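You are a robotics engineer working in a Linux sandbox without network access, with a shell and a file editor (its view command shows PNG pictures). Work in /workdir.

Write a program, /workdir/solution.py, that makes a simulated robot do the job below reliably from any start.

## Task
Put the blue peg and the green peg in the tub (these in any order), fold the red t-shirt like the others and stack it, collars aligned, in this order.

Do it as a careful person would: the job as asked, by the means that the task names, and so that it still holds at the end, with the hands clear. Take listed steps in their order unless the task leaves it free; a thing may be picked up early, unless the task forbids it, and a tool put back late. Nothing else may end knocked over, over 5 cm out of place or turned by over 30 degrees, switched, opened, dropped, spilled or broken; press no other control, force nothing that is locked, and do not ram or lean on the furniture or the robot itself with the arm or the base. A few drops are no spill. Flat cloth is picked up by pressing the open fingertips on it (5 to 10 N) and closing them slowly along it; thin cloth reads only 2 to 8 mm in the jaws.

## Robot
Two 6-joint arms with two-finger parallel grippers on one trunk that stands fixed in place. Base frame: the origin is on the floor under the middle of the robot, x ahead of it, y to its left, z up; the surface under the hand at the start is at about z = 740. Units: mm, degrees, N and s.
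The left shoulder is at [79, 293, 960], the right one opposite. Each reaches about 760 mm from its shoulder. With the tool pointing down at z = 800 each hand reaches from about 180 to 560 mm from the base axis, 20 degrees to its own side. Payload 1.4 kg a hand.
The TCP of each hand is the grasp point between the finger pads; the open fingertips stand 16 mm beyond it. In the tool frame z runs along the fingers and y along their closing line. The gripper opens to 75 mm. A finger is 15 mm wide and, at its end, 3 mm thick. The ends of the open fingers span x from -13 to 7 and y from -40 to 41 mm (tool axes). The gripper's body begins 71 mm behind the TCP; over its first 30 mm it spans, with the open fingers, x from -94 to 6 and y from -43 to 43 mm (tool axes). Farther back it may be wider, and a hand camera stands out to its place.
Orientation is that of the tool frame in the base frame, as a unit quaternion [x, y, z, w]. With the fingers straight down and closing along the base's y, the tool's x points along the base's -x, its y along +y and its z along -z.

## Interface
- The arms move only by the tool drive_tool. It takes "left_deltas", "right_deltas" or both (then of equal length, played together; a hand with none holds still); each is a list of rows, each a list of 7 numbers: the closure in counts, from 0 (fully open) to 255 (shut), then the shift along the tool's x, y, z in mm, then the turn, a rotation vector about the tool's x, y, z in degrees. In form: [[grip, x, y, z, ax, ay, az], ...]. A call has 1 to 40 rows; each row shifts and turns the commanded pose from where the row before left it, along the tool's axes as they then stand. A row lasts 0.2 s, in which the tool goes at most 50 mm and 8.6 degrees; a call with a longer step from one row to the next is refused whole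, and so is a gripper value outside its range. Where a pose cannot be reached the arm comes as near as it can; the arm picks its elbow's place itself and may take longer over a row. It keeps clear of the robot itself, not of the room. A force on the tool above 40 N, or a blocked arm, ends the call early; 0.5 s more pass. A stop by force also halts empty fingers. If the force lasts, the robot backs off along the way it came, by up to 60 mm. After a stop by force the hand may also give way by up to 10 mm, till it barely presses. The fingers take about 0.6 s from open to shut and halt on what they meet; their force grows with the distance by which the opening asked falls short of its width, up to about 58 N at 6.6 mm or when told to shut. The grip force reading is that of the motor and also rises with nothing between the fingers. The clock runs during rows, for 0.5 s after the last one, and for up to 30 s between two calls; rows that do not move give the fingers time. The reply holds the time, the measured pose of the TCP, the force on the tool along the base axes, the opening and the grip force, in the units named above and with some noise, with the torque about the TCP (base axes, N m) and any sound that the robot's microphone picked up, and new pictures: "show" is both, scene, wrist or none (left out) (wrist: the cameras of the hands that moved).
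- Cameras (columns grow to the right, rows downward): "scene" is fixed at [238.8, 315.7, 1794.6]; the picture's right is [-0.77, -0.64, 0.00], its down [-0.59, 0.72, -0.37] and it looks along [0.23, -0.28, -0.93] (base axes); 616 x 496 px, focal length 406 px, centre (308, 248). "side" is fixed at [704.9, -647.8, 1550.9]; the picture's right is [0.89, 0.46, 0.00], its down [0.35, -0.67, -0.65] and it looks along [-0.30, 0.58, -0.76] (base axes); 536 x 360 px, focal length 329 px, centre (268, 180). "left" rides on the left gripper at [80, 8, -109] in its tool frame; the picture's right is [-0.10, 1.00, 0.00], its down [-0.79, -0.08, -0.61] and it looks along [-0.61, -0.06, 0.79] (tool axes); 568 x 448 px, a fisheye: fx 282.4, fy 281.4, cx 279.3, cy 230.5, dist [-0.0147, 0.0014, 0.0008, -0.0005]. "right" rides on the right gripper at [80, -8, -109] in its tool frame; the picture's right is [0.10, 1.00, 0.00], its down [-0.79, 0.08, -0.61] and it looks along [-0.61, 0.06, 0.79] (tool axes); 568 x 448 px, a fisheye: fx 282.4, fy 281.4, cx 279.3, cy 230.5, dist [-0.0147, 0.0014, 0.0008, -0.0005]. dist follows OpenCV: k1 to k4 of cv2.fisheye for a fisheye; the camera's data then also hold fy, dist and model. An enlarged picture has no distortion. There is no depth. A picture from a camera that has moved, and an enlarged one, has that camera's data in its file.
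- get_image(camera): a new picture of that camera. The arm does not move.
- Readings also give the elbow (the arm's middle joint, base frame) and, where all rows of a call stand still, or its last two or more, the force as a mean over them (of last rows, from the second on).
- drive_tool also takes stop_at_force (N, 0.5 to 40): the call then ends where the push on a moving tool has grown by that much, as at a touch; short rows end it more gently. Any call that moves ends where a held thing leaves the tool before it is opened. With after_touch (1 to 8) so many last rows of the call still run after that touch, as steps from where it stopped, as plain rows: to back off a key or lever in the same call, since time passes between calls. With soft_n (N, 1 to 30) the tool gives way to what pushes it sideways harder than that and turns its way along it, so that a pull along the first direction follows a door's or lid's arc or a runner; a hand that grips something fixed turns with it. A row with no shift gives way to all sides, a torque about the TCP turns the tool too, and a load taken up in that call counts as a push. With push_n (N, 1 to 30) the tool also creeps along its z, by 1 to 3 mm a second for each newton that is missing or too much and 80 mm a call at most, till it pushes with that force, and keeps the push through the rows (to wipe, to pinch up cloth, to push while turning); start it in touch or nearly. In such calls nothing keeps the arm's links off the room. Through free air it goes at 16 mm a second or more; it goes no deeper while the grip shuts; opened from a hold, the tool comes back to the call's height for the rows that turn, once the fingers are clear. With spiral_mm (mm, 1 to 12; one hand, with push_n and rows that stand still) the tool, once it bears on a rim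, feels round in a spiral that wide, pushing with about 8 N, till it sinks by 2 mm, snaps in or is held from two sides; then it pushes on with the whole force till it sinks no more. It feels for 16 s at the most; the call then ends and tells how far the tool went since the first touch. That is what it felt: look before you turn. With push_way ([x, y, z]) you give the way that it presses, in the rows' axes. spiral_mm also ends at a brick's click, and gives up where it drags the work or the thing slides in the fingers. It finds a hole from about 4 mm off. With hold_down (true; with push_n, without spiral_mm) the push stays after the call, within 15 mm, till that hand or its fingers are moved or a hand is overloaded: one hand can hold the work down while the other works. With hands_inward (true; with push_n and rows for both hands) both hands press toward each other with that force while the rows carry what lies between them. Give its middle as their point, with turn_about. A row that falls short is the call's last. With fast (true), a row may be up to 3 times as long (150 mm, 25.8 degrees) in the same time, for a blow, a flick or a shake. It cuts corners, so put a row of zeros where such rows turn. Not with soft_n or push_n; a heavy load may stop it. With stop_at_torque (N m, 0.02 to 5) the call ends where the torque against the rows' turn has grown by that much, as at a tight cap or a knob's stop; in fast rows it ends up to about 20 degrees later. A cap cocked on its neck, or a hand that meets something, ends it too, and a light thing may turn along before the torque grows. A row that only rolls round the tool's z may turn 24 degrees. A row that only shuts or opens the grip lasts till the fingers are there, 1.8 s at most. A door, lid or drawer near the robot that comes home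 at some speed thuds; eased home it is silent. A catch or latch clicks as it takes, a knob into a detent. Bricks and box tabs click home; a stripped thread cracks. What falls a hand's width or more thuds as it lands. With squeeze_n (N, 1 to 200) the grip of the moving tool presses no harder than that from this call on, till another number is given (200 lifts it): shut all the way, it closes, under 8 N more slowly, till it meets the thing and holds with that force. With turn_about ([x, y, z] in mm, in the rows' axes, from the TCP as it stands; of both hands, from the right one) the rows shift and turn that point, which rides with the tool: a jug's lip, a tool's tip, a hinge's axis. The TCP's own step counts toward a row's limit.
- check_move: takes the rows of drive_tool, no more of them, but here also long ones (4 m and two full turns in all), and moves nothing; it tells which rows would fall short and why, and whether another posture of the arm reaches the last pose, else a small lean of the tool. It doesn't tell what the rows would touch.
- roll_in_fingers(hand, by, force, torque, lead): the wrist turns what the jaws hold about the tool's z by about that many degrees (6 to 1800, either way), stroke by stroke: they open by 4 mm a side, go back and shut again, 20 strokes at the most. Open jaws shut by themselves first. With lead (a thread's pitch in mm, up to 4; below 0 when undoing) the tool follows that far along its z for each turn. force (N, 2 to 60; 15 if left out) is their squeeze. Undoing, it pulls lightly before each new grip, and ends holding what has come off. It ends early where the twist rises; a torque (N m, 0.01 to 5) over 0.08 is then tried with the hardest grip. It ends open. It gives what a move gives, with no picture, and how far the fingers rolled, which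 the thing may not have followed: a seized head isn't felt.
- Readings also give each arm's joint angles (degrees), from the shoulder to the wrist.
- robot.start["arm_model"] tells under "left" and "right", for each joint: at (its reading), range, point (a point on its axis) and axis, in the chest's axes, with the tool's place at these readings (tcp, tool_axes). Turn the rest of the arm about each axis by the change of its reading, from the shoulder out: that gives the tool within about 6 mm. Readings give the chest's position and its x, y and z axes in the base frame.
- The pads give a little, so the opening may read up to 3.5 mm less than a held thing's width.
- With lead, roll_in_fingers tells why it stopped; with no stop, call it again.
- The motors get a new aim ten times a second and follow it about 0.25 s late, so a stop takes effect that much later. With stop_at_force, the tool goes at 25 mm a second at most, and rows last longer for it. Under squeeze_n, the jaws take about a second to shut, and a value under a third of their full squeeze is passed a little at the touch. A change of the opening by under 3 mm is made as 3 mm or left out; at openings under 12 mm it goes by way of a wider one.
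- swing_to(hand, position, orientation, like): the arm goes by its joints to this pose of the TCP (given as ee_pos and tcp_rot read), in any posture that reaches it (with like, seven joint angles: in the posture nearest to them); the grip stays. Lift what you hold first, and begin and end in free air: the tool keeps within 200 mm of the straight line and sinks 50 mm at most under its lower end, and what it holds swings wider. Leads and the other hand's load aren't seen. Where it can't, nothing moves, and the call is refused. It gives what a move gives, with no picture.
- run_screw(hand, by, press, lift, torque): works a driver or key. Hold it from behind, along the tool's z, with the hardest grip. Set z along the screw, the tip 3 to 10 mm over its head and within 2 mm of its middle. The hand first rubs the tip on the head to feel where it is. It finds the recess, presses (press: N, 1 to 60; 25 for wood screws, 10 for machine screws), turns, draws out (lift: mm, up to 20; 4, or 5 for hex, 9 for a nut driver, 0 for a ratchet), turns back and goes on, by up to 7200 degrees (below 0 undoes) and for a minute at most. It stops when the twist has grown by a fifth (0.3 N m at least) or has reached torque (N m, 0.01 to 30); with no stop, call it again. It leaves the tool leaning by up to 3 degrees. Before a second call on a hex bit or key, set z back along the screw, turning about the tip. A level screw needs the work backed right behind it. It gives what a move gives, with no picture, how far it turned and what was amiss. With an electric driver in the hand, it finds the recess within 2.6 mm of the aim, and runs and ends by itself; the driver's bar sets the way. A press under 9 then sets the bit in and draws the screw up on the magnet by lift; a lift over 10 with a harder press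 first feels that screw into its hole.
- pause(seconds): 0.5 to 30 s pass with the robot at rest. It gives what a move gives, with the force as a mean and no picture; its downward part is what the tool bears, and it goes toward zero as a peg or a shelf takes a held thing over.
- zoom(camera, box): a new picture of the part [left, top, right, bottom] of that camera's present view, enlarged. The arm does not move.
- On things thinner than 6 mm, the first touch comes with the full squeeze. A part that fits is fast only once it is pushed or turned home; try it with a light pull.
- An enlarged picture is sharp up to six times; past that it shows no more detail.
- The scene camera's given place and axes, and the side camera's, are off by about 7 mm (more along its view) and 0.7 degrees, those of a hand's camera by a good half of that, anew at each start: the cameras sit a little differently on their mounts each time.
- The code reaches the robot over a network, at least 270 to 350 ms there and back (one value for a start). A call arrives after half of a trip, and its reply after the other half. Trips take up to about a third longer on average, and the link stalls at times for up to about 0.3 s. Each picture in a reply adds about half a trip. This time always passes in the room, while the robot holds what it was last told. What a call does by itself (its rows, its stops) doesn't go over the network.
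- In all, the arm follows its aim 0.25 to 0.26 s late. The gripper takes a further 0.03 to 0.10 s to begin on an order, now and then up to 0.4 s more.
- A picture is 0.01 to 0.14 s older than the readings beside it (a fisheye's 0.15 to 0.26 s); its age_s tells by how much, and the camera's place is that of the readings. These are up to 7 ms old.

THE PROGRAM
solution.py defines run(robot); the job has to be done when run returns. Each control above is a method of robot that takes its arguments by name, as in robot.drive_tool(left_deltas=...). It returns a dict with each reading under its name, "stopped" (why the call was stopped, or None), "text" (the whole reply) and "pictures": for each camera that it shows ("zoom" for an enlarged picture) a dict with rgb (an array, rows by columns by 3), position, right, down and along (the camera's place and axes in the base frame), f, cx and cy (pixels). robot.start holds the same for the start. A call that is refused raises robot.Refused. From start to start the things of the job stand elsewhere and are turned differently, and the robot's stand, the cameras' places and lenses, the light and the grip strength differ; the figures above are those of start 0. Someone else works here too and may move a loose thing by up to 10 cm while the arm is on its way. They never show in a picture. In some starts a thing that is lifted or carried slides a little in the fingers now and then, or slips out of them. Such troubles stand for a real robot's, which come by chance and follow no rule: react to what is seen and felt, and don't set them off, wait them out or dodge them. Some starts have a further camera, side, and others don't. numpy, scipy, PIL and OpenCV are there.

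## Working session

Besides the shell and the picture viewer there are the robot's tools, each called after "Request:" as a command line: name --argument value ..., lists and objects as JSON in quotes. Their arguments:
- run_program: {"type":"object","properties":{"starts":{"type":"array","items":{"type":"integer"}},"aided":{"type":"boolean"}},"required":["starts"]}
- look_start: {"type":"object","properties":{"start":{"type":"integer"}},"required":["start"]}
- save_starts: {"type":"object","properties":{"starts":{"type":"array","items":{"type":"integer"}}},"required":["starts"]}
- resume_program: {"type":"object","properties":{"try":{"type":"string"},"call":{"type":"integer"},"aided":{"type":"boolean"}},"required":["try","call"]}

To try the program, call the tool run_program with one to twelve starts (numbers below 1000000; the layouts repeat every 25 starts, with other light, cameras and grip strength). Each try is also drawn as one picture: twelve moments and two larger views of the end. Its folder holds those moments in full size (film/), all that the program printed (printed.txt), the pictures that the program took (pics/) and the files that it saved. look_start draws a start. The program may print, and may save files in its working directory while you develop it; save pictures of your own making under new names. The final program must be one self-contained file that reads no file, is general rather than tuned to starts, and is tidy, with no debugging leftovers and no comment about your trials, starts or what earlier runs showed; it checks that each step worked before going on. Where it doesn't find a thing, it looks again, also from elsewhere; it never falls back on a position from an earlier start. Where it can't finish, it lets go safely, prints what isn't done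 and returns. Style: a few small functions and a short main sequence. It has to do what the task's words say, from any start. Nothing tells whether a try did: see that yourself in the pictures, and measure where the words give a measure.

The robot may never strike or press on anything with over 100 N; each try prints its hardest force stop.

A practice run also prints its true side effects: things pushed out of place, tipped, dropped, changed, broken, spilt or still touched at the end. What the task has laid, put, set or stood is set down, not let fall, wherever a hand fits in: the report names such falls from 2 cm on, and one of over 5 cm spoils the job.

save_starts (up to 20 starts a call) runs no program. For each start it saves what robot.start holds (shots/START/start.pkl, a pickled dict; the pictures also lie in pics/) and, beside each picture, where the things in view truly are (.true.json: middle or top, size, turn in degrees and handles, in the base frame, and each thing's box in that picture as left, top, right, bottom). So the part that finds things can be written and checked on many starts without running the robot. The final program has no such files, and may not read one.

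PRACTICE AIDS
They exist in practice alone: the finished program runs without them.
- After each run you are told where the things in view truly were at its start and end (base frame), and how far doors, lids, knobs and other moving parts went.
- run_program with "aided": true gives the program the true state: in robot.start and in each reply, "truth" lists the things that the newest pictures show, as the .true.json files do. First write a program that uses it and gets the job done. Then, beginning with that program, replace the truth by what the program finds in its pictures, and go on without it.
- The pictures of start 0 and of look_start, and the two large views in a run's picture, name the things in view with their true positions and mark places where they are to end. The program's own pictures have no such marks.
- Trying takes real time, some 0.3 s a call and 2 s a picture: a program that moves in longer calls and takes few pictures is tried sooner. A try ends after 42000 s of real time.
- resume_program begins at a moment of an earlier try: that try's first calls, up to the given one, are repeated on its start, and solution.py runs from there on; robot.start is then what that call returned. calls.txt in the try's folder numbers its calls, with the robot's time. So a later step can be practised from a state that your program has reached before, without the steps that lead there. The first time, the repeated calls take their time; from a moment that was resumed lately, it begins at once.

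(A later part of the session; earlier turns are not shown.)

View /workdir/m0.png

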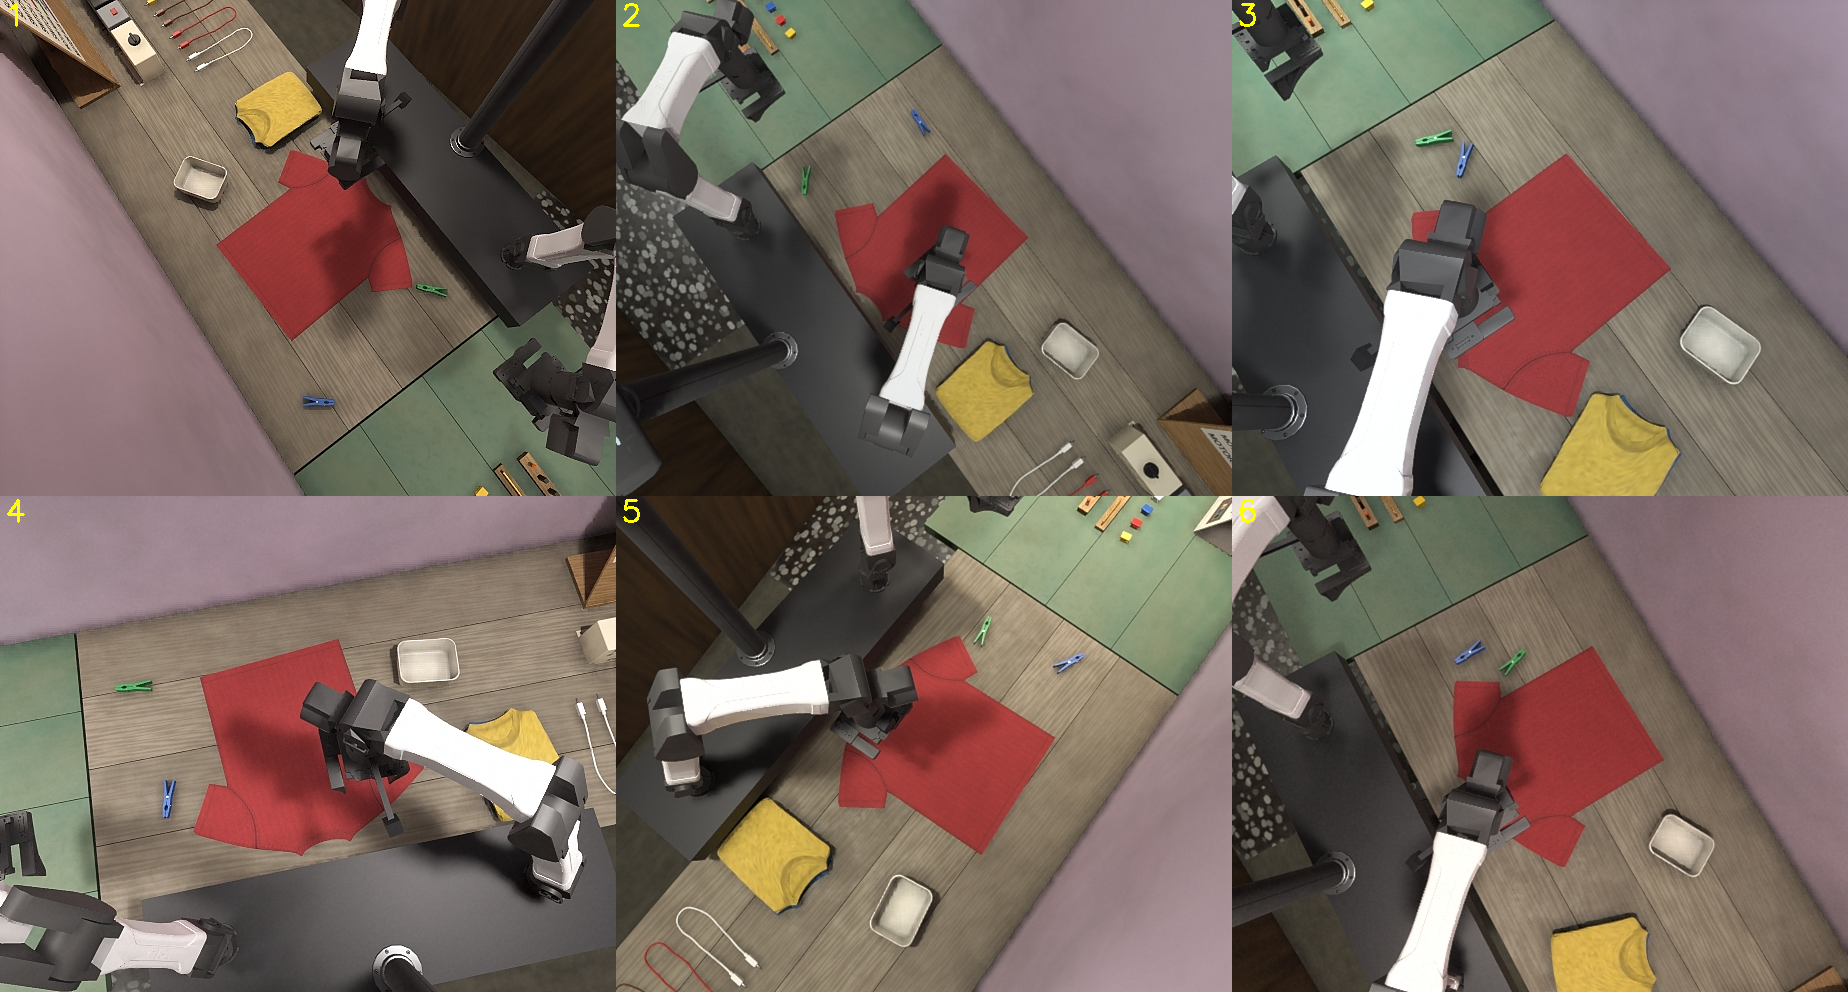

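View /workdir/m1.png

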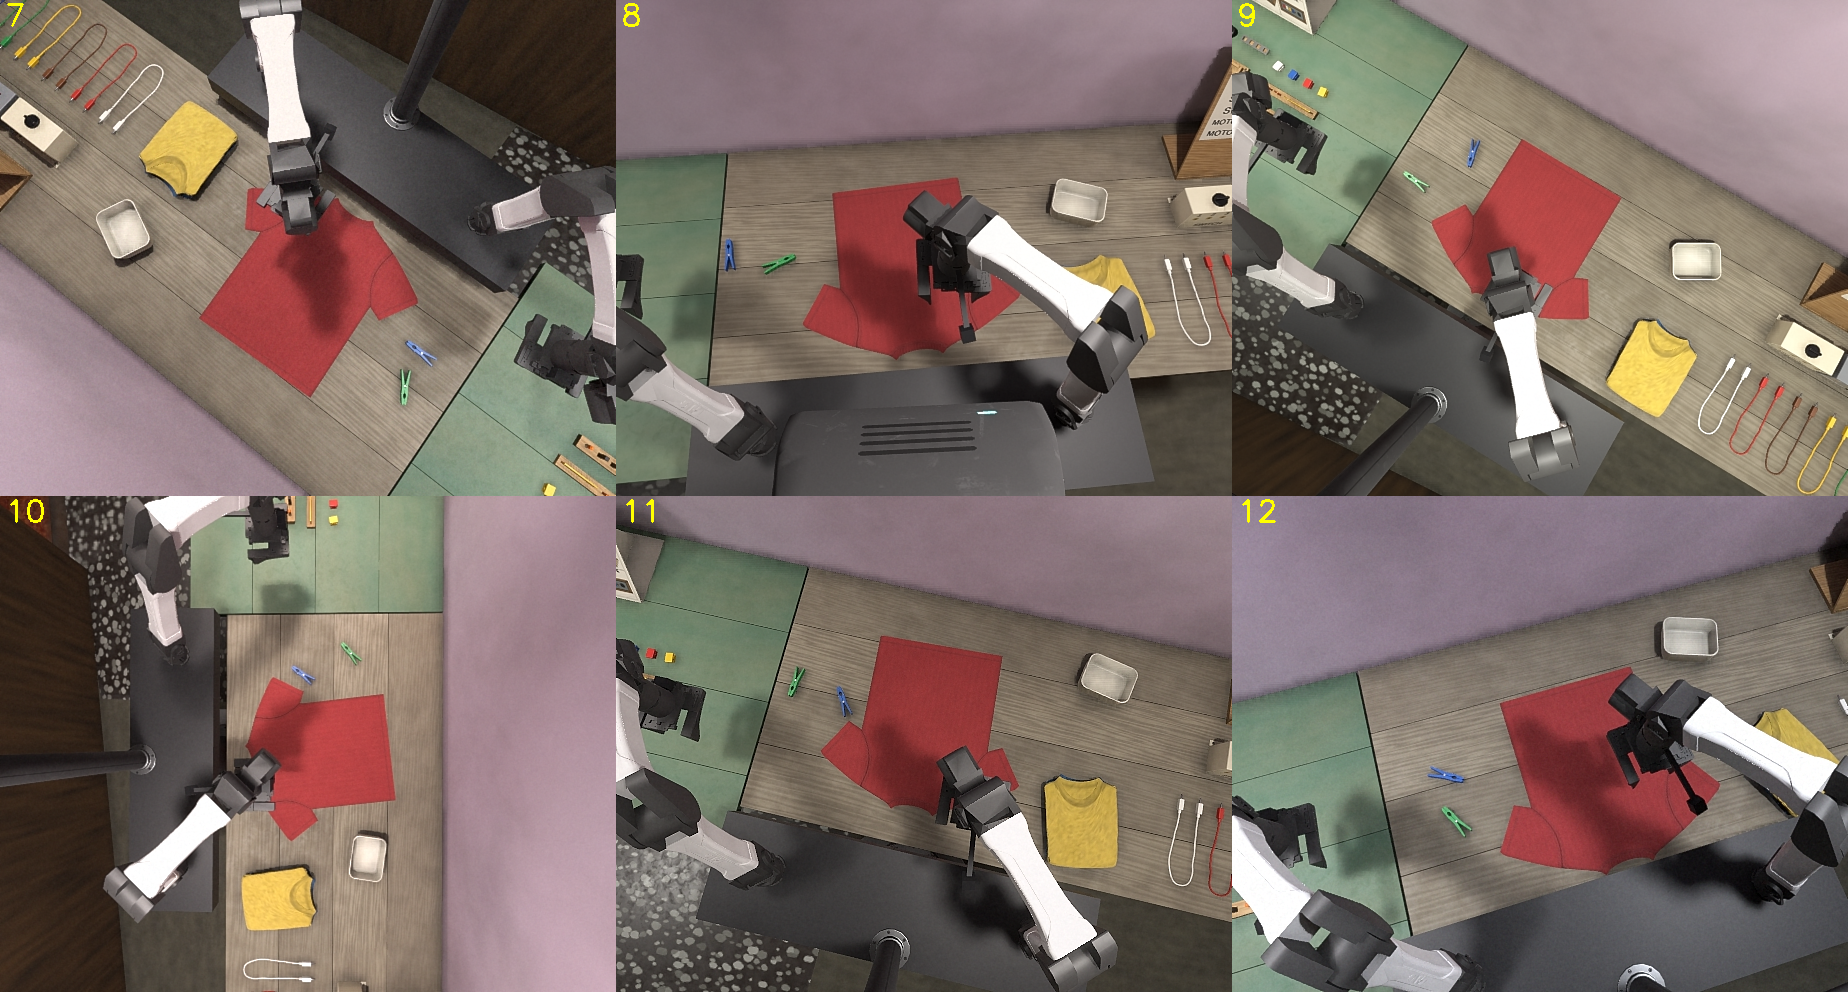

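```bash
mkdir -p /workdir/dev; cd /workdir/dev; cat > kin.py <<'E'
import numpy as np
from scipy.spatial.transform import Rotation as Rot
J=[0,1,3,4,5,6]
class Model:
    def __init__(s,m,chest):
        s.at=np.radians(np.array(m['at'])[J]); s.rng=np.radians(np.array(m['range'])[J])
        s.pt=np.array(m['point'])[J]+chest; s.ax=np.array(m['axis'])[J]; s.ax/=np.linalg.norm(s.ax,axis=1)[:,None]
        s.tcp=np.array(m['tcp'])+chest; s.R0=Rot.from_matrix(np.array(m['tool_axes']).T).as_matrix()
    def fk(s,q):
        R=np.eye(3);t=np.zeros(3);P=[];A=[]
        for p,a,d in zip(s.pt,s.ax,q-s.at):
            P.append(R@p+t);A.append(R@a)
            K=np.array([[0,-a[2],a[1]],[a[2],0,-a[0]],[-a[1],a[0],0]])
            r=np.eye(3)+np.sin(d)*K+(1-np.cos(d))*K@K
            t=t+R@(p-r@p);R=R@r
        return R@s.tcp+t,R@s.R0,np.array(P),np.array(A)
    def ik(s,p,R,q0=None,it=60):
        q=(s.at if q0 is None else q0).copy()
        for i in range(it):
            x,r,P,A=s.fk(q)
            e=np.r_[p-x,200*Rot.from_matrix(R@r.T).as_rotvec()]
            if np.abs(e).max()<0.05:break
            Jm=np.vstack([np.cross(A,x-P).T,200*A.T])
            dq=np.linalg.solve(Jm.T@Jm+100*np.eye(6),Jm.T@e)
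            dq*=min(1,0.4/np.abs(dq).max())
            q=np.clip(q+dq,s.rng[:,0],s.rng[:,1])
        return q,np.linalg.norm(e)
DOWN=np.diag([-1.,1,-1])
def orient(yaw,tilt=0,tdir=0):
    # yaw: turn about vertical; the fingers lean by tilt towards heading tdir
    ax=np.array([np.sin(np.radians(tdir)),-np.cos(np.radians(tdir)),0])
    return Rot.from_rotvec(ax*np.radians(tilt)).as_matrix()@Rot.from_euler('z',yaw,degrees=True).as_matrix()@DOWN
E
python3 - <<'E'
import pickle,sys
sys.path.insert(0,'/workdir/dev')
from kin import *
d=pickle.load(open('/workdir/shots/0/start.pkl','rb'))
M=Model(d['arm_model']['left'],np.array(d['chest position']))
print(M.fk(M.at)[:2]); print(Rot.from_quat(d['left_tcp_rot']).as_matrix())
np.set_printoptions(precision=0,suppress=True,linewidth=150)
for z in (752,850,1000,1150,1250):
  for tilt in (-20,0,10,20,30,35,40,45,60,80):
    out=[]
    for roll in (0,45,90):
        ok=[];q=None
        for r in range(100,800,10):
            qq,e=M.ik(np.array([60+r,300,z]),orient(roll,tilt,0),None,40)
            if e<1: ok.append(r);q=qq
        out.append((min(ok),max(ok),np.degrees(q)) if ok else None)
    print(z,tilt,*[o[:2] if o else None for o in out], out[0][2] if out[0] else '')
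E
```

```text
(array([353. , 184.7, 951.6]), array([[-0.99961565,  0.01421953,  0.02379833],
       [ 0.01437988,  0.99987495,  0.0065803 ],
       [-0.02370178,  0.00691999, -0.99969512]]))
[[-0.99961408  0.01392519  0.02403714]
 [ 0.01406916  0.99988402  0.00583082]
 [-0.02395316  0.00616675 -0.99969406]]
752 -20 (100, 400) (100, 410) (100, 440) [ 0. 77. 39. 83. 90. -0.]
752 0 (100, 490) (100, 500) (100, 530) [ 0. 82. 22. 76. 90. -0.]
752 10 (100, 530) (110, 540) (140, 570) [ 0. 79. 27. 63. 90.  0.]
752 20 (140, 570) (150, 580) (180, 610) [ 0. 78. 31. 51. 90.  0.]
752 30 (190, 610) (200, 620) (220, 650) [ 0. 78. 34. 38. 90.  0.]
752 35 (210, 630) (220, 640) (240, 670) [ 0. 79. 34. 32. 90.  0.]
752 40 (230, 650) (240, 660) (250, 680) [ 0. 80. 33. 27. 90.  0.]
752 45 (250, 670) (250, 680) (260, 700) [ 0. 83. 30. 22. 90.  0.]
752 60 (330, 720) (100, 720) (100, 730) [ 0. 95. 16. 10. 90.  0.]
752 80 (510, 750) (150, 740) (100, 740) [  0. 101.  19. -20.  90.   0.]
850 -20 (100, 370) (100, 380) (100, 400) [ 0. 58. 54. 87. 90. -0.]
850 0 (100, 470) (100, 480) (100, 510) [ 0. 67. 30. 83. 90. -0.]
850 10 (100, 510) (100, 530) (100, 560) [ 0. 66. 32. 72. 90. -0.]
850 20 (100, 560) (100, 570) (100, 600) [ 0. 73. 18. 69. 90.  0.]
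850 30 (100, 600) (100, 610) (100, 640) [ 0. 69. 28. 52. 90.  0.]
850 35 (100, 620) (100, 630) (100, 660) [ 0. 69. 31. 45. 90.  0.]
850 40 (120, 640) (100, 650) (100, 680) [ 0. 69. 32. 38. 90.  0.]
850 45 (140, 660) (100, 670) (100, 700) [ 0. 71. 33. 32. 90.  0.]
850 60 (280, 720) (100, 720) (100, 740) [ 0. 83. 17. 20. 90.  0.]
850 80 (410, 760) (430, 760) (100, 760) [  0.  85.  29. -14.  90.   0.]
1000 -20 None None None 
1000 0 (100, 350) (100, 360) (130, 390) [ 0. 29. 64. 87. 90. -0.]
1000 10 (100, 430) (100, 440) (100, 480) [ 0. 41. 42. 86. 90. -0.]
1000 20 (100, 490) (100, 500) (100, 540) [ 0. 50. 27. 83. 90. -0.]
1000 30 (100, 540) (100, 550) (110, 590) [ 0. 54. 23. 73. 90.  0.]
1000 35 (100, 560) (100, 580) (110, 610) [ 0. 51. 31. 63. 90.  0.]
1000 40 (100, 590) (100, 600) (120, 630) [ 0. 57. 21. 62. 90.  0.]
1000 45 (100, 610) (110, 620) (130, 660) [ 0. 54. 29. 51. 90.  0.]
1000 60 (110, 680) (110, 690) (150, 710) [ 0. 62. 25. 33. 90.  0.]
1000 80 (210, 750) (160, 750) (170, 760) [ 0. 76. 14. 10. 90.  0.]
1150 -20 None None None 
1150 0 None None None 
1150 10 None None None 
1150 20 None None None 
1150 30 (210, 360) (210, 390) (210, 450) [-0. 15. 48. 87. 90. -0.]
1150 35 (170, 420) (170, 440) (180, 490) [ 0. 26. 33. 85. 90. -0.]
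1150 40 (130, 460) (150, 480) (160, 520) [ 0. 33. 25. 82. 90. -0.]
1150 45 (110, 490) (140, 510) (160, 550) [ 0. 33. 28. 74. 90.  0.]
1150 60 (100, 580) (150, 600) (160, 640) [ 0. 39. 30. 51. 90.  0.]
1150 80 (100, 680) (100, 690) (170, 710) [ 0. 50. 30. 21. 90.  0.]
1250 -20 None None None 
1250 0 None None None 
1250 10 None None None 
1250 20 None None None 
1250 30 None None None 
1250 35 None None None 
1250 40 None None None 
1250 45 None None (260, 410) 
1250 60 (130, 460) (170, 480) (180, 540) [-0. 26. 21. 73. 90.  0.]
1250 80 (100, 600) (100, 610) (170, 650) [ 0. 37. 25. 37. 90.  0.]
```

```bash
cd /workdir/dev; cat > e1.py <<'E'
def run(robot):
    np.set_printoptions(precision=1,suppress=True,linewidth=150)
    def show(r,h):
        print(r['time_s'],r['stopped'],r[h+'_ee_pos'],r[h+'_tcp_rot'],r[h+'_wrist_force'],r[h+'_joint angles'])
    R=orient(80)
    r=robot.swing_to(hand='left',position=[110,600,980],orientation=list(Rot.from_matrix(R).as_quat()))
    print(r['text']); print(r.keys())
    R=orient(-90)
    r=robot.swing_to(hand='right',position=[60,-600,980],orientation=list(Rot.from_matrix(R).as_quat()))
    show(r,'right')
    print(Rot.from_matrix(R).as_quat())
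    for i in range(3):
        r=robot.drive_tool(right_deltas=[[0,0,0,0,0,0,0]]*2); show(r,'right')
    print(r['text'])
    for i in range(3):
        r=robot.drive_tool(right_deltas=[[0,0,0,10,0,0,0]]*2); show(r,'right')
    for i in range(3):
        r=robot.drive_tool(right_deltas=[[0,0,0,-10,0,0,0]]*2); show(r,'right')
    for i in range(6):
        r=robot.drive_tool(right_deltas=[[0,0,2,0,0,0,0]]); show(r,'right')
    print(robot.check_move(right_deltas=[[0,-400,0,0,0,0,0]]))
    r=robot.get_image(camera='scene'); print(r['text'], r.keys())
    r=robot.get_image(camera='side')
    r=robot.zoom(camera='scene',box=[200,170,440,400]); print(r['text'],{k:(v if k!='rgb' else v.shape) for k,v in r['pictures']['zoom'].items()})
    r=robot.zoom(camera='scene',box=[400,140,520,260]); print(r['text'],{k:(v if k!='rgb' else v.shape) for k,v in r['pictures']['zoom'].items()})
    r=robot.zoom(camera='side',box=[120,210,260,330])
    r=robot.zoom(camera='scene',box=[160,330,260,420])
    print(r.get('truth'))
E
cat kin.py e1.py > ../solution.py
```

```text
(no output)
```

Request:
run_program --starts '[0]' --aided true

```text
start 0: the program ran to its end; ended at 25 s after 24 calls; force stops 0; side effects: none; picture: runs/002_start0/film.png
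truly, at the start (base frame, mm): blue peg middle [430.0, 394.0, 747.0], turned -41.0 degrees; peg tub top [601.0, -387.0, 744.0], turned -83.0 degrees; green peg middle [560.0, 404.0, 747.0], turned -52.0 degrees; red t-shirt middle [444.0, 15.0, 742.0], its own corners (two of the hem, then the upper outer ends) [[677.0, 179.0, 742.0], [674.0, -154.0, 742.0], [326.0, -236.0, 743.0], [332.0, 269.0, 743.0]], the middle of its top edge [241.0, 17.0, 742.0], 100% lying open; folded yellow t-shirt middle [339.0, -402.0, 771.0], turned -86.0 degrees; folded blue t-shirt middle [352.0, -407.0, 750.0], turned -89.0 degrees; tub middle [601.0, -387.0, 765.0], turned -83.0 degrees
truly, at the end (base frame, mm): blue peg middle [430.0, 394.0, 747.0], turned -41.0 degrees; peg tub top [601.0, -387.0, 744.0], turned -83.0 degrees; green peg middle [560.0, 404.0, 747.0], turned -52.0 degrees; red t-shirt middle [444.0, 15.0, 742.0], its own corners (two of the hem, then the upper outer ends) [[677.0, 179.0, 742.0], [674.0, -154.0, 742.0], [326.0, -236.0, 743.0], [332.0, 269.0, 743.0]], the middle of its top edge [241.0, 17.0, 742.0], 100% lying open; white test lead middle [312.0, -664.0, 743.0]; red test lead middle [312.0, -766.0, 743.0]; folded yellow t-shirt middle [339.0, -402.0, 771.0], turned -86.0 degrees; folded blue t-shirt middle [352.0, -407.0, 750.0], turned -89.0 degrees; brass contact rail middle [435.0, 777.0, 755.0], turned -90.0 degrees; white test plug middle [430.0, -640.0, 746.0], turned -90.0 degrees; white test plug middle [430.0, -688.0, 746.0], turned -90.0 degrees
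: 90, 'foot_top_z': [740.0, 752.0]}], 'pictures': {}}
taken dict_keys(['stopped', 'text', 'taken', 'truth', 'pictures'])
2.16 times; it has an f, cx and cy of its own {'position': array([ 238.8,  315.7, 1794.6]), 'right': array([-0.8, -0.6,  0. ]), 'down': array([-0.6,  0.7, -0.4]), 'along': array([ 0.2, -0.3, -0.9]), 'f': 876.4, 'cx': 282.1, 'cy': 168.2, 'age_s': 0.098, 'rgb': (496, 616, 3)}
4.13 times; it has an f, cx and cy of its own {'position': array([ 238.8,  315.7, 1794.6]), 'right': array([-0.8, -0.6,  0. ]), 'down': array([-0.6,  0.7, -0.4]), 'along': array([ 0.2, -0.3, -0.9]), 'f': 1679.7, 'cx': -320.3, 'cy': 446.4, 'age_s': 0.124, 'rgb': (496, 616, 3)}
[{'name': 'blue peg', 'centre': [430.0, 394.0, 747.0], 'size': [82.0, 23.0, 15.0], 'yaw': -41.0, 'tilt': 0, 'foot_top_z': [740.0, 755.0]}, {'name': 'peg tub', 'top': [601.0, -387.0, 744.0], 'size': [114.0, 84.0], 'yaw': -83.0}, {'name': 'green peg', 'centre': [560.0, 404.0, 747.0], 'size': [82.0, 23.0, 15.0], 'yaw': -52.0, 'tilt': 0, 'foot_top_z': [740.0, 755.0]}, {'name': 'red t-shirt', 'centre': [444.0, 15.0, 742.0], 'corners': [[677.0, 179.0, 742.0], [332.0, 269.0, 743.0], [326.0, -236.0, 743.0], [674.0, -154.0, 742.0]], 'top_z': 748.0, 'own_corners': [[677.0, 179.0, 742.0], [674.0, -154.0, 742.0], [326.0, -236.0, 743.0], [332.0, 269.0, 743.0]], 'lies_open': 1.0, 'neck': [241.0, 17.0, 742.0]}, {'name': 'white test lead', 'centre': [312.0, -664.0, 743.0], 'corners': [[406.0, -640.0, 746.0], [235.0, -652.0, 742.0], [238.0, -687.0, 742.0], [406.0, -688.0, 746.0]], 'top_z': 746.0}, {'name': 'red test lead', 'centre': [312.0, -766.0, 743.0], 'corners': [[406.0, -742.0, 746.0], [234.0, -747.0, 742.0], [234.0, -785.0, 742.0], [406.0, -790.0, 746.0]], 'top_z': 746.0}, {'name': 'folded yellow t-shirt', 'centre': [339.0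, -402.0, 771.0], 'size': [189.0, 229.0, 21.0], 'yaw': -86.0, 'tilt': 0, 'foot_top_z': [761.0, 782.0]}, {'name': 'folded blue t-shirt', 'centre': [352.0, -407.0, 750.0], 'size': [189.0, 229.0, 21.0], 'yaw': -89.0, 'tilt': 0, 'foot_top_z': [738.0, 762.0]}, {'name': 'brass contact rail', 'centre': [435.0, 777.0, 755.0], 'size': [88.0, 4.0, 23.0], 'yaw': -90.0, 'tilt': 0, 'foot_top_z': [744.0, 767.0]}, {'name': 'white test plug', 'centre': [430.0, -640.0, 746.0], 'size': [12.0, 12.0, 51.0], 'yaw': -90.0, 'tilt': 90, 'foot_top_z': [740.0, 752.0]}, {'name': 'white test plug', 'centre': [430.0, -688.0, 746.0], 'size': [12.0, 12.0, 51.0], 'yaw': -90.0, 'tilt': 90, 'foot_top_z': [740.0, 752.0]}]
```

```bash
cd /workdir/runs/002_start0; ls . pics film; cut -c1-330 printed.txt | head -70; cat calls.txt | cut -c1-200 | head -8
```

```text
.:
calls.txt
film
film.png
pics
printed.txt
solution.py

film:
00_0s.png
01_0s.png
02_6s.png
03_6s.png
04_12s.png
05_12s.png
06_18s.png
07_18s.png
08_22s.png
09_22s.png
10_25s.png
11_25s.png

pics:
000_left.json
000_left.png
000_right.json
000_right.png
000_scene.json
000_scene.png
000_side.json
000_side.png
022_scene.json
022_scene.png
023_side.json
023_side.png
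024_zoom.json
024_zoom.png
025_zoom.json
025_zoom.png
026_zoom.json
026_zoom.png
027_zoom.json
027_zoom.png
time_s: 2.0
left_ee_pos: [109.4, 609.4, 974.2]
left_tcp_rot: [-0.649, 0.761, 0.013, -0.001]
left_wrist_force: [1.8, 5.1, 0.6]
left_ft_torque: [0.11, 0.04, 0.03]
left_grip_width: 75.0
left_grip_force: 0.0
left_joint angles: [-80.4, 18.1, 0.0, 84.7, 76.4, 91.2, 0.6]
left_elbow: [77.0, 401.0, 1211.2]
right_ee_pos: [316.9, -106.9, 950.7]
right_tcp_rot: [-0.009, 1.0, 0.0, 0.007]
right_wrist_force: [0.3, -0.2, -0.7]
right_ft_torque: [0.02, -0.02, 0.0]
right_grip_width: 75.0
right_grip_force: 0.1
right_joint angles: [33.0, 18.4, 0.0, 89.6, 71.3, 90.5, 32.0]
right_elbow: [146.9, -244.0, 1210.0]
chest position: [0.0, 0.0, 960.0]
chest axes: [[1.0, 0.0002, 0.0], [-0.0002, 1.0, 0.0], [0.0, 0.0, 1.0]]
dict_keys(['stopped', 'text', 'time_s', 'left_ee_pos', 'left_tcp_rot', 'left_wrist_force', 'left_ft_torque', 'left_grip_width', 'left_grip_force', 'left_joint angles', 'left_elbow', 'right_ee_pos', 'right_tcp_rot', 'right_wrist_force', 'right_ft_torque', 'right_grip_width', 'right_grip_force', 'right_joint angles', 'right_elbow'
4.4 None [58.9, -608.7, 974.5] [0.714, 0.7, -0.008, -0.004] [0.0, -5.1, 0.5] [-89.9, 17.5, 0.0, 85.6, 76.7, 91.0, 1.2]
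[0.7 0.7 0.  0. ]
5.7 None [58.3, -608.1, 974.6] [0.712, 0.702, -0.007, -0.006] [-0.1, -6.0, 1.5] [-89.9, 17.5, 0.0, 85.6, 76.8, 91.0, 0.9]
6.9 None [58.3, -607.9, 974.6] [0.712, 0.702, -0.007, -0.006] [0.7, -5.2, 1.3] [-89.9, 17.5, 0.0, 85.6, 76.9, 91.0, 0.9]
8.1 None [58.3, -607.8, 974.6] [0.712, 0.702, -0.007, -0.006] [0.4, -4.4, 1.6] [-89.9, 17.4, 0.0, 85.6, 76.9, 91.0, 0.9]
time_s: 8.1
left_ee_pos: [109.0, 608.1, 974.7]
left_tcp_rot: [-0.648, 0.761, 0.008, -0.001]
left_wrist_force: [-0.5, 4.7, 1.6]
left_mean force: [0.68, 4.24, 0.8]
left_ft_torque: [0.08, 0.06, 0.01]
left_grip_width: 75.0
left_grip_force: 0.1
left_joint angles: [-80.6, 18.0, 0.0, 84.8, 76.7, 90.8, 0.3]
left_elbow: [77.0, 399.8, 1211.2]
right_ee_pos: [58.3, -607.8, 974.6]
right_tcp_rot: [0.712, 0.702, -0.007, -0.006]
right_wrist_force: [0.4, -4.4, 1.6]
right_mean force: [-0.16, -5.07, 1.11]
right_ft_torque: [-0.05, 0.09, -0.04]
right_grip_width: 75.0
right_grip_force: 0.0
right_joint angles: [-89.9, 17.4, 0.0, 85.6, 76.9, 91.0, 0.9]
right_elbow: [60.2, -399.0, 1212.0]
right joints allow a turn about the tool's z of: [120.0, -120.0]
chest position: [0.0, 0.0, 960.0]
chest axes: [[1.0, 0.0, 0.0], [0.0, 1.0, 0.0], [0.0, 0.0, 1.0]]
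9.3 None [58.3, -598.6, 959.4] [0.712, 0.702, 0.004, -0.017] [0.5, -5.9, 2.3] [-89.9, 17.2, 0.0, 89.8, 74.8, 91.0, 0.8]
10.6 None [58.1, -597.1, 939.0] [0.711, 0.703, 0.003, -0.015] [-0.3, -4.0, 1.9] [-90.0, 17.1, 0.0, 94.5, 69.9, 91.0, 0.8]
11.8 None [57.6, -598.7, 924.6] [0.712, 0.702, -0.003, -0.009] [0.0, -2.2, 2.1] [-90.0, 17.1, 0.0, 97.7, 65.8, 90.9, 0.7]
13.2 None [57.8, -598.2, 930.4] [0.711, 0.703, 0.0, -0.012] [0.4, 2.1, -2.5] [-90.0, 17.1, 0.0, 96.4, 67.5, 90.9, 0.8]
14.4 None [58.1, -601.9, 949.7] [0.712, 0.702, -0.001, -0.01] [-0.3, 1.5, -2.3] [-90.0, 17.2, 0.0, 91.8, 71.7, 90.9, 0.8]
15.6 None [58.1, -601.6, 968.7] [0.712, 0.702, 0.001, -0.013] [-0.2, 0.4, -2.0] [-90.0, 17.3, 0.0, 87.5, 76.4, 90.9, 0.8]
16.6 None [58.8, -599.7, 969.6] [0.711, 0.703, 0.004, -0.016] [-0.6, 0.9, -2.8] [-89.8, 17.2, 0.0, 87.3, 77.0, 90.9, 0.8]
17.6 None [59.2, -599.7, 969.8] [0.711, 0.703, 0.003, -0.015] [-0.6, 1.6, -2.4] [-89.8, 17.2, 0.0, 87.3, 77.0, 90.9, 0.8]
18.6 None [60.9, -600.0, 969.7] [0.709, 0.705, 0.003, -0.015] [-0.6, -0.5, -2.1] [-89.5, 17.2, 0.0, 87.4, 77.0, 90.9, 0.9]
19.7 None [61.7, -600.0, 969.9] [0.708, 0.706, 0.004, -0.015] [-0.8, -0.5, -2.4] [-89.3, 17.2, 0.0, 87.3, 77.0, 90.9, 0.9]
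20.7 None [63.8, -600.5, 970.4] [0.706, 0.708, 0.003, -0.014] [-1.6, 1.2, -3.7] [-88.9, 17.2, 0.0, 87.2, 77.0, 90.9, 0.9]
21.7 None [65.9, -600.2, 970.5] [0.705, 0.709, 0.002, -0.014] [-1.4, 1.4, -3.3] [-88.5, 17.1, 0.0, 87.2, 77.0, 90.9, 1.1]
{'stopped': None, 'text': 'right hand would fall short: row 1 (row 1: joint 4 at its end (1 is at the shoulder); short by 317.0 mm and 0.0 degrees; no clear posture reaches the last pose from here)', 'right hand would fall short': 'row 1 (row 1: joint 4 at its end (1 is at the shoulder); short by 317.0 mm and 0.0 degrees; no cle
taken dict_keys(['stopped', 'text', 'taken', 'truth', 'pictures'])
2.16 times; it has an f, cx and cy of its own {'position': array([ 238.8,  315.7, 1794.6]), 'right': array([-0.8, -0.6,  0. ]), 'down': array([-0.6,  0.7, -0.4]), 'along': array([ 0.2, -0.3, -0.9]), 'f': 876.4, 'cx': 282.1, 'cy': 168.2, 'age_s': 0.098, 'rgb': (496, 616, 3)}
4.13 times; it has an f, cx and cy of its own {'position': array([ 238.8,  315.7, 1794.6]), 'right': array([-0.8, -0.6,  0. ]), 'down': array([-0.6,  0.7, -0.4]), 'along': array([ 0.2, -0.3, -0.9]), 'f': 1679.7, 'cx': -320.3, 'cy': 446.4, 'age_s': 0.124, 'rgb': (496, 616, 3)}
[{'name': 'blue peg', 'centre': [430.0, 394.0, 747.0], 'size': [82.0, 23.0, 15.0], 'yaw': -41.0, 'tilt': 0, 'foot_top_z': [740.0, 755.0]}, {'name': 'peg tub', 'top': [601.0, -387.0, 744.0], 'size': [114.0, 84.0], 'yaw': -83.0}, {'name': 'green peg', 'centre': [560.0, 404.0, 747.0], 'size': [82.0, 23.0, 15.0], 'yaw': -52.0, 'tilt
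1 2.0 s swing_to
2 4.4 s swing_to
3 5.7 s drive_tool
4 6.9 s drive_tool
5 8.1 s drive_tool
6 9.3 s drive_tool
7 10.6 s drive_tool
8 11.8 s drive_tool
```

```bash
cd /workdir/runs/002_start0; python3 -c "
import cv2,numpy as np
I=[cv2.imread('pics/'+n+'.png') for n in ['024_zoom','025_zoom','026_zoom','027_zoom']]
print([i.shape for i in I])
I=[cv2.copyMakeBorder(i,0,496-i.shape[0],0,616-i.shape[1],0) for i in I]
cv2.imwrite('/workdir/m0.png',np.vstack([np.hstack(I[:2]),np.hstack(I[2:])]))"
```

```text
[(496, 616, 3), (496, 616, 3), (360, 536, 3), (496, 616, 3)]
```

View /workdir/m0.png

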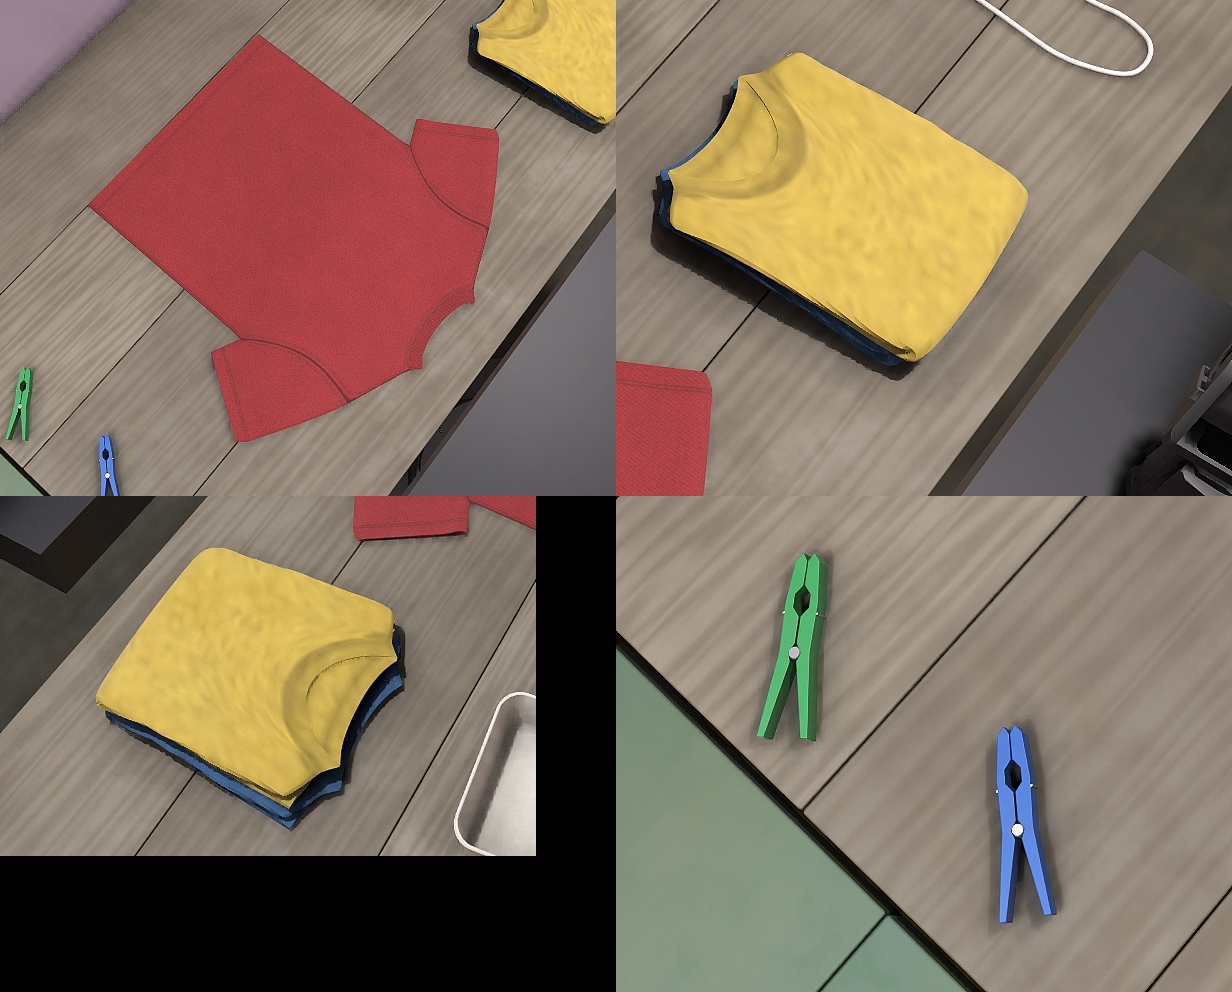

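View /workdir/runs/002_start0/film.png

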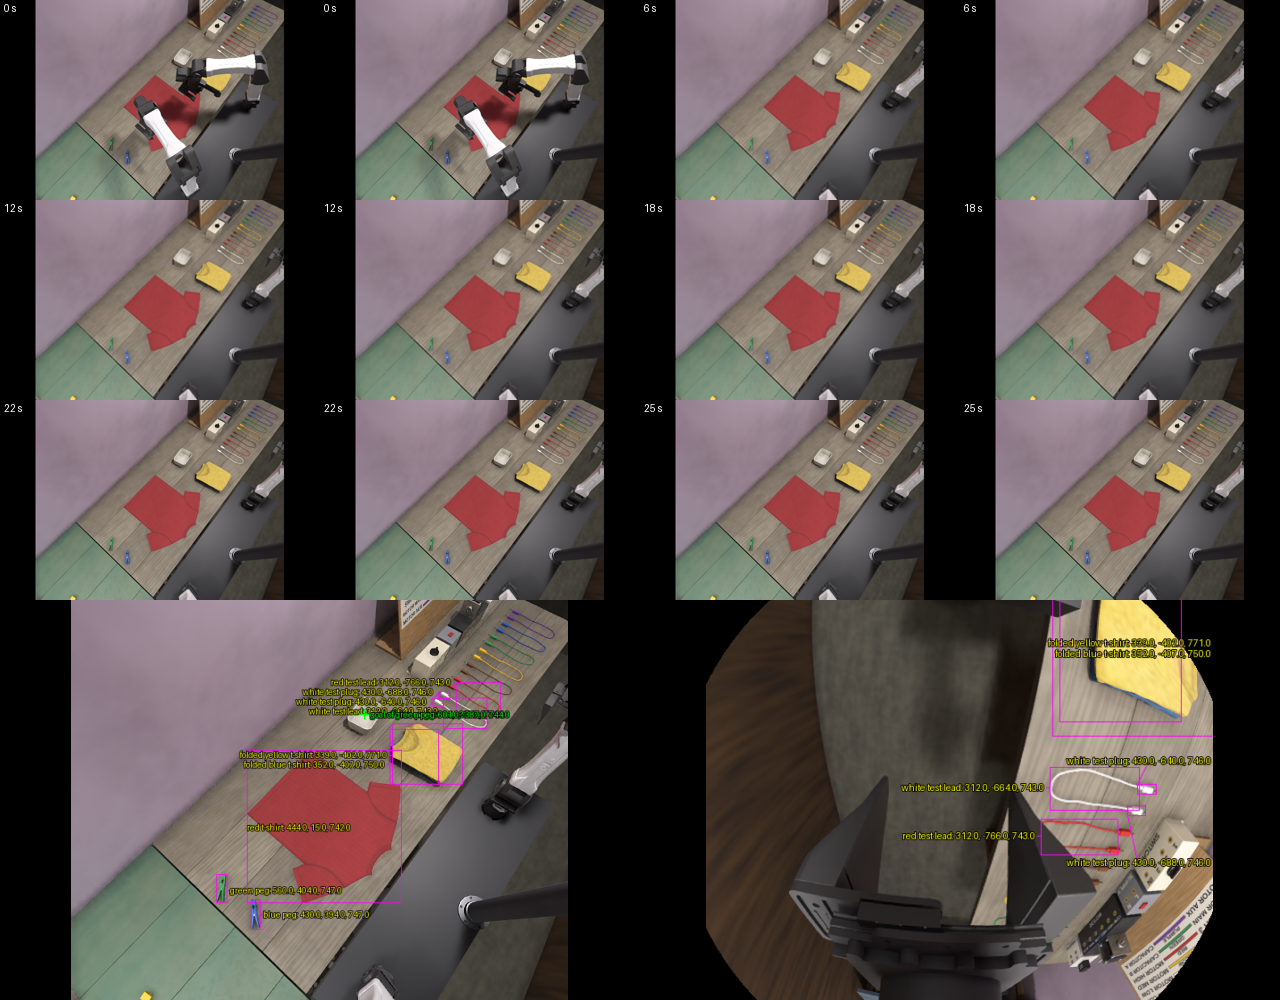

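```bash
cd /workdir/dev; cat > view.py <<'E'
import json,cv2,numpy as np
def load(path):
    p=json.load(open(path+'.json'));p={k:(np.array(v) if isinstance(v,list) else v) for k,v in p.items()}
    p['rgb']=cv2.imread(path+'.png')[:,:,::-1].copy();return p
def project(p,X):
    d=X-p['position'];x,y,z=d@p['right'],d@p['down'],d@p['along']
    if p.get('model')=='fisheye':
        r=np.hypot(x,y)+1e-9;t=np.arctan2(r,z);k=p['dist'];td=t*(1+k[0]*t**2+k[1]*t**4+k[2]*t**6+k[3]*t**8)
        return np.stack([p['cx']+p['f']*td*x/r,p['cy']+p['fy']*td*y/r],-1)
    return np.stack([p['cx']+p['f']*x/z,p['cy']+p['f']*y/z],-1)
def top(p,z,x0,x1,y0,y1,s=1.0,grid=True):
    xs=np.arange(x1,x0,-s);ys=np.arange(y1,y0,-s)
    X=np.stack([*np.meshgrid(xs,ys,indexing='ij'),np.full((len(xs),len(ys)),z)],-1)
    uv=project(p,X).astype(np.float32)
    im=cv2.remap(p['rgb'][:,:,::-1],uv[...,0],uv[...,1],cv2.INTER_LINEAR)
    if grid:
        for x in range(-1000,1500,50):
            r=int((x1-x)/s);cv2.line(im,(0,r),(12,r),(0,255,255),1)
            if x%100==0:cv2.putText(im,str(x),(14,r+4),0,.4,(0,255,255),1)
            for y in range(-1000,1500,50):
                cv2.circle(im,(int((y1-y)/s),r),1,(255,255,0),-1)
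        for y in range(-1000,1500,100):
            c=int((y1-y)/s);cv2.putText(im,str(y),(c-12,12),0,.4,(0,255,255),1)
    return im
E
python3 - <<'E'
import sys;sys.path.insert(0,'/workdir/dev')
from view import *
p=load('/workdir/runs/002_start0/pics/022_scene')
im=top(p,742,50,900,-800,600,1.25)
cv2.imwrite('/workdir/m0.png',im)
p=load('/workdir/runs/002_start0/pics/024_zoom')
im=top(p,744,150,750,-300,330,1,False).astype(int)
m=((im[...,2]>1.7*im[...,1])&(im[...,2]>60)).astype(np.uint8)
c=max(cv2.findContours(m,cv2.RETR_EXTERNAL,cv2.CHAIN_APPROX_NONE)[0],key=cv2.contourArea)
a=cv2.approxPolyDP(c,2,True)[:,0]
P=np.c_[750-a[:,1],330-a[:,0]];print(P.tolist(),cv2.contourArea(c))
E
```

```text
[[661, 192], [405, 196], [402, 198], [418, 232], [335, 287], [328, 289], [320, 281], [273, 205], [260, 180], [226, 98], [215, 87], [224, 75], [228, 61], [230, 22], [225, -2], [214, -18], [229, -41], [268, -139], [308, -209], [318, -221], [325, -224], [412, -170], [397, -136], [399, -133], [656, -133], [659, -70], [657, -55], [660, -32]] 155422.0
```

View /workdir/m0.png

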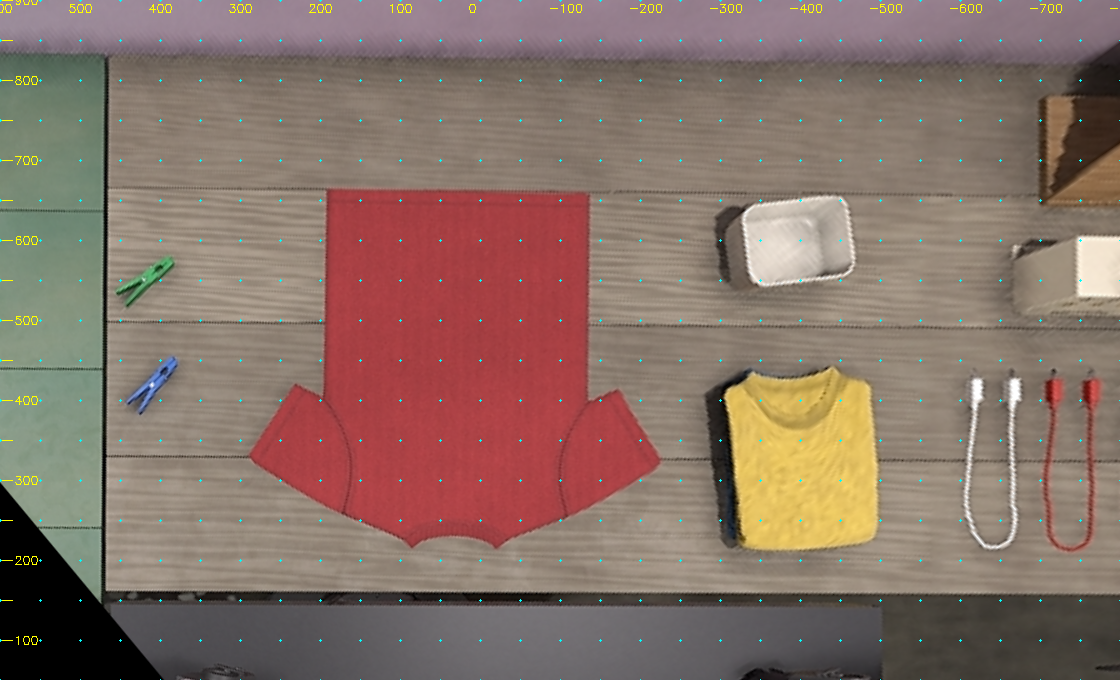

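```bash
cd /workdir/dev; cat > lib.py <<'E'
import cv2
np.set_printoptions(precision=1,suppress=True,linewidth=170)
BASE={'left':np.array([60.,300]),'right':np.array([60.,-300])}
UP=np.array([0,0,1.])
def V(*a): return np.array(a,float)
class Bot:
    def __init__(s,robot):
        s.r=robot; s.last=robot.start; s.cmd={}; s.grip={}
        for h in BASE:
            s.cmd[h]=s.pose(h); s.grip[h]=0 if s.last[h+'_grip_width']>60 else 255
        s.truth=robot.start.get('truth')
    def pose(s,h): return np.array(s.last[h+'_ee_pos']),Rot.from_quat(s.last[h+'_tcp_rot']).as_matrix()
    def take(s,r):
        if 'time_s' in r and 'left_ee_pos' in r: s.last=r
        if 'truth' in r: s.truth=r['truth']
        return r
    def thing(s,n): return next(t for t in s.truth if t['name']==n)
    def log(s,h,tag=''):
        r=s.last;p,R=s.pose(h)
        print(f"{r['time_s']:6.1f} {tag} {h} cmd",s.cmd[h][0],'off',p-s.cmd[h][0],'rot',np.degrees(Rot.from_matrix(s.cmd[h][1].T@R).as_rotvec()),'F',V(*r.get(h+'_mean force',r[h+'_wrist_force'])),'w',r[h+'_grip_width'],r[h+'_grip_force'],r['stopped'] or '')
    def swing(s,h,p,R):
        s.take(s.r.swing_to(hand=h,position=[float(x) for x in p],orientation=Rot.from_matrix(R).as_quat().tolist())); s.cmd[h]=(V(*p),R)
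    def play(s,paths,**kw):
        n=max(len(p) for p in paths.values())
        for k in range(0,n,40):
            args={}
            for h,path in paths.items():
                path=(path+[path[-1]]*n)[:n][k:k+40]; p,R=s.cmd[h]; rows=[]
                for q,S,g in path:
                    rows.append([int(round(g)),*map(float,R.T@(q-p)),*map(float,np.degrees(Rot.from_matrix(R.T@S).as_rotvec()))]); p,R=q,S
                args[h+'_deltas']=rows; s.cmd[h]=(p,R); s.grip[h]=g
            r=s.take(s.r.drive_tool(**args,**kw))
            if r['stopped']:
                print('STOP',r['stopped'])
                for h in paths: s.cmd[h]=s.pose(h)
                break
        return r
    def path(s,h,wps,step=30,turn=7):
        p,R=s.cmd[h]; g=s.grip[h]; out=[]
        for w in wps:
            q=V(*w[0]) if w[0] is not None else p; S=w[1] if len(w)>1 and w[1] is not None else R; G=w[2] if len(w)>2 else g
            rv=Rot.from_matrix(R.T@S).as_rotvec()
            n=int(max(1,np.ceil(np.linalg.norm(q-p)/step),np.ceil(np.degrees(np.linalg.norm(rv))/turn),w[3] if len(w)>3 else 1))
            for i in range(1,n+1):
                t=i/n; out.append((p+(q-p)*t,R@Rot.from_rotvec(rv*t).as_matrix(),g+(G-g)*t))
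            p,R,g=q,S,G
        return out
    def go(s,h,*wps,step=30,**kw): return s.play({h:s.path(h,wps,step)},**kw)
    def jaws(s,h,g,n=1,**kw): return s.go(h,(None,None,g,n),**kw)
    def park(s,h):
        k=1 if h=='left' else -1
        s.swing(h,(110,600*k,980),orient(80*k))
    def zoom(s,cam,c,rad):
        p=s.cams[cam]; d=V(*c)-p['position']; z=d@p['along']; u=p['cx']+p['f']*(d@p['right'])/z; v=p['cy']+p['f']*(d@p['down'])/z; k=p['f']*rad/z
        H,W=p['rgb'].shape[:2]
        return s.take(s.r.zoom(camera=cam,box=[int(max(0,u-k*W/H)),int(max(0,v-k)),int(min(W,u+k*W/H)),int(min(H,v+k))]))['pictures']['zoom']
CAMS={}
def heading(h,p):
    d=V(*p[:2])-BASE[h]; return np.degrees(np.arctan2(d[1],d[0]))
def setup(robot):
    b=Bot(robot); b.cams=robot.start['pictures']
    if 'scene' not in b.cams or 'side' not in b.cams:
        b.cams={c:robot.get_image(camera=c)['pictures'][c] for c in ('scene','side')}
    return b
E
cat > e2.py <<'E'
def run(robot):
    b=setup(robot); b.park('right')
    h='left'; P=V(480,150,0); R=orient(0)
    b.go(h,(P+UP*800,R)); b.log(h)
    b.go(h,(P+UP*780,R),show='wrist'); b.log(h)
    for z in range(776,738,-4):
        b.go(h,(P+UP*z,R),(None,None,0,2)); b.log(h)
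    b.r.get_image(camera='left')
    b.jaws(h,255,12,show='wrist'); b.log(h,'shut')
    b.zoom('side',(480,150,750),120)
    b.go(h,(P+UP*800,R),step=10,show='wrist'); b.log(h)
    b.zoom('side',(480,100,750),250)
    b.go(h,(P+V(0,-60,830),R),(P+V(0,-120,800),R),(P+V(0,-130,770),R),step=10); b.log(h)
    b.zoom('side',(480,100,750),250)
    b.jaws(h,0,5)
    b.go(h,(P+V(-50,-130,900),R)); b.park(h)
    b.zoom('side',(450,20,750),250)
    b.zoom('scene',(450,20,750),300)
    print(b.thing('red t-shirt'))
E
cat > mk.sh <<'E'
#!/bin/bash
cd /workdir/dev; cat kin.py lib.py "$@" > ../solution.py; python3 -m py_compile ../solution.py; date
E
chmod +x mk.sh
cat > sheet.py <<'E'
import sys,glob,cv2,numpy as np,os
# sheet.py run-prefix cols width [filter...]
d=sorted(glob.glob('/workdir/runs/'+sys.argv[1]+'*'))[-1] if sys.argv[1]!='last' else sorted(glob.glob('/workdir/runs/*'))[-1]
cols=int(sys.argv[2]);W=int(sys.argv[3]);flt=sys.argv[4:]
fs=[f for f in sorted(glob.glob(d+'/pics/*.png')) if not os.path.basename(f).startswith('000')]
if flt and ':' in flt[0]:
    a,b=flt[0].split(':');fs=fs[int(a) if a else None:int(b) if b else None];flt=flt[1:]
if flt: fs=[f for f in fs if any(k in os.path.basename(f) for k in flt)]
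H=int(W*0.78);I=[]
for f in fs:
    i=cv2.imread(f);s=min(W/i.shape[1],H/i.shape[0]);i=cv2.resize(i,None,fx=s,fy=s,interpolation=cv2.INTER_AREA)[:H,:W]
    i=cv2.copyMakeBorder(i,0,H-i.shape[0],0,W-i.shape[1],0);cv2.putText(i,os.path.basename(f)[:-4],(3,14),0,.5,(0,255,255),1);I.append(i)
while len(I)%cols:I.append(I[0]*0)
cv2.imwrite('/workdir/m0.png',np.vstack([np.hstack(I[k:k+cols]) for k in range(0,len(I),cols)]));print(d,len(fs))
E
./mk.sh e2.py
```

```text
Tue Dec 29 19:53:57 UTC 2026
```

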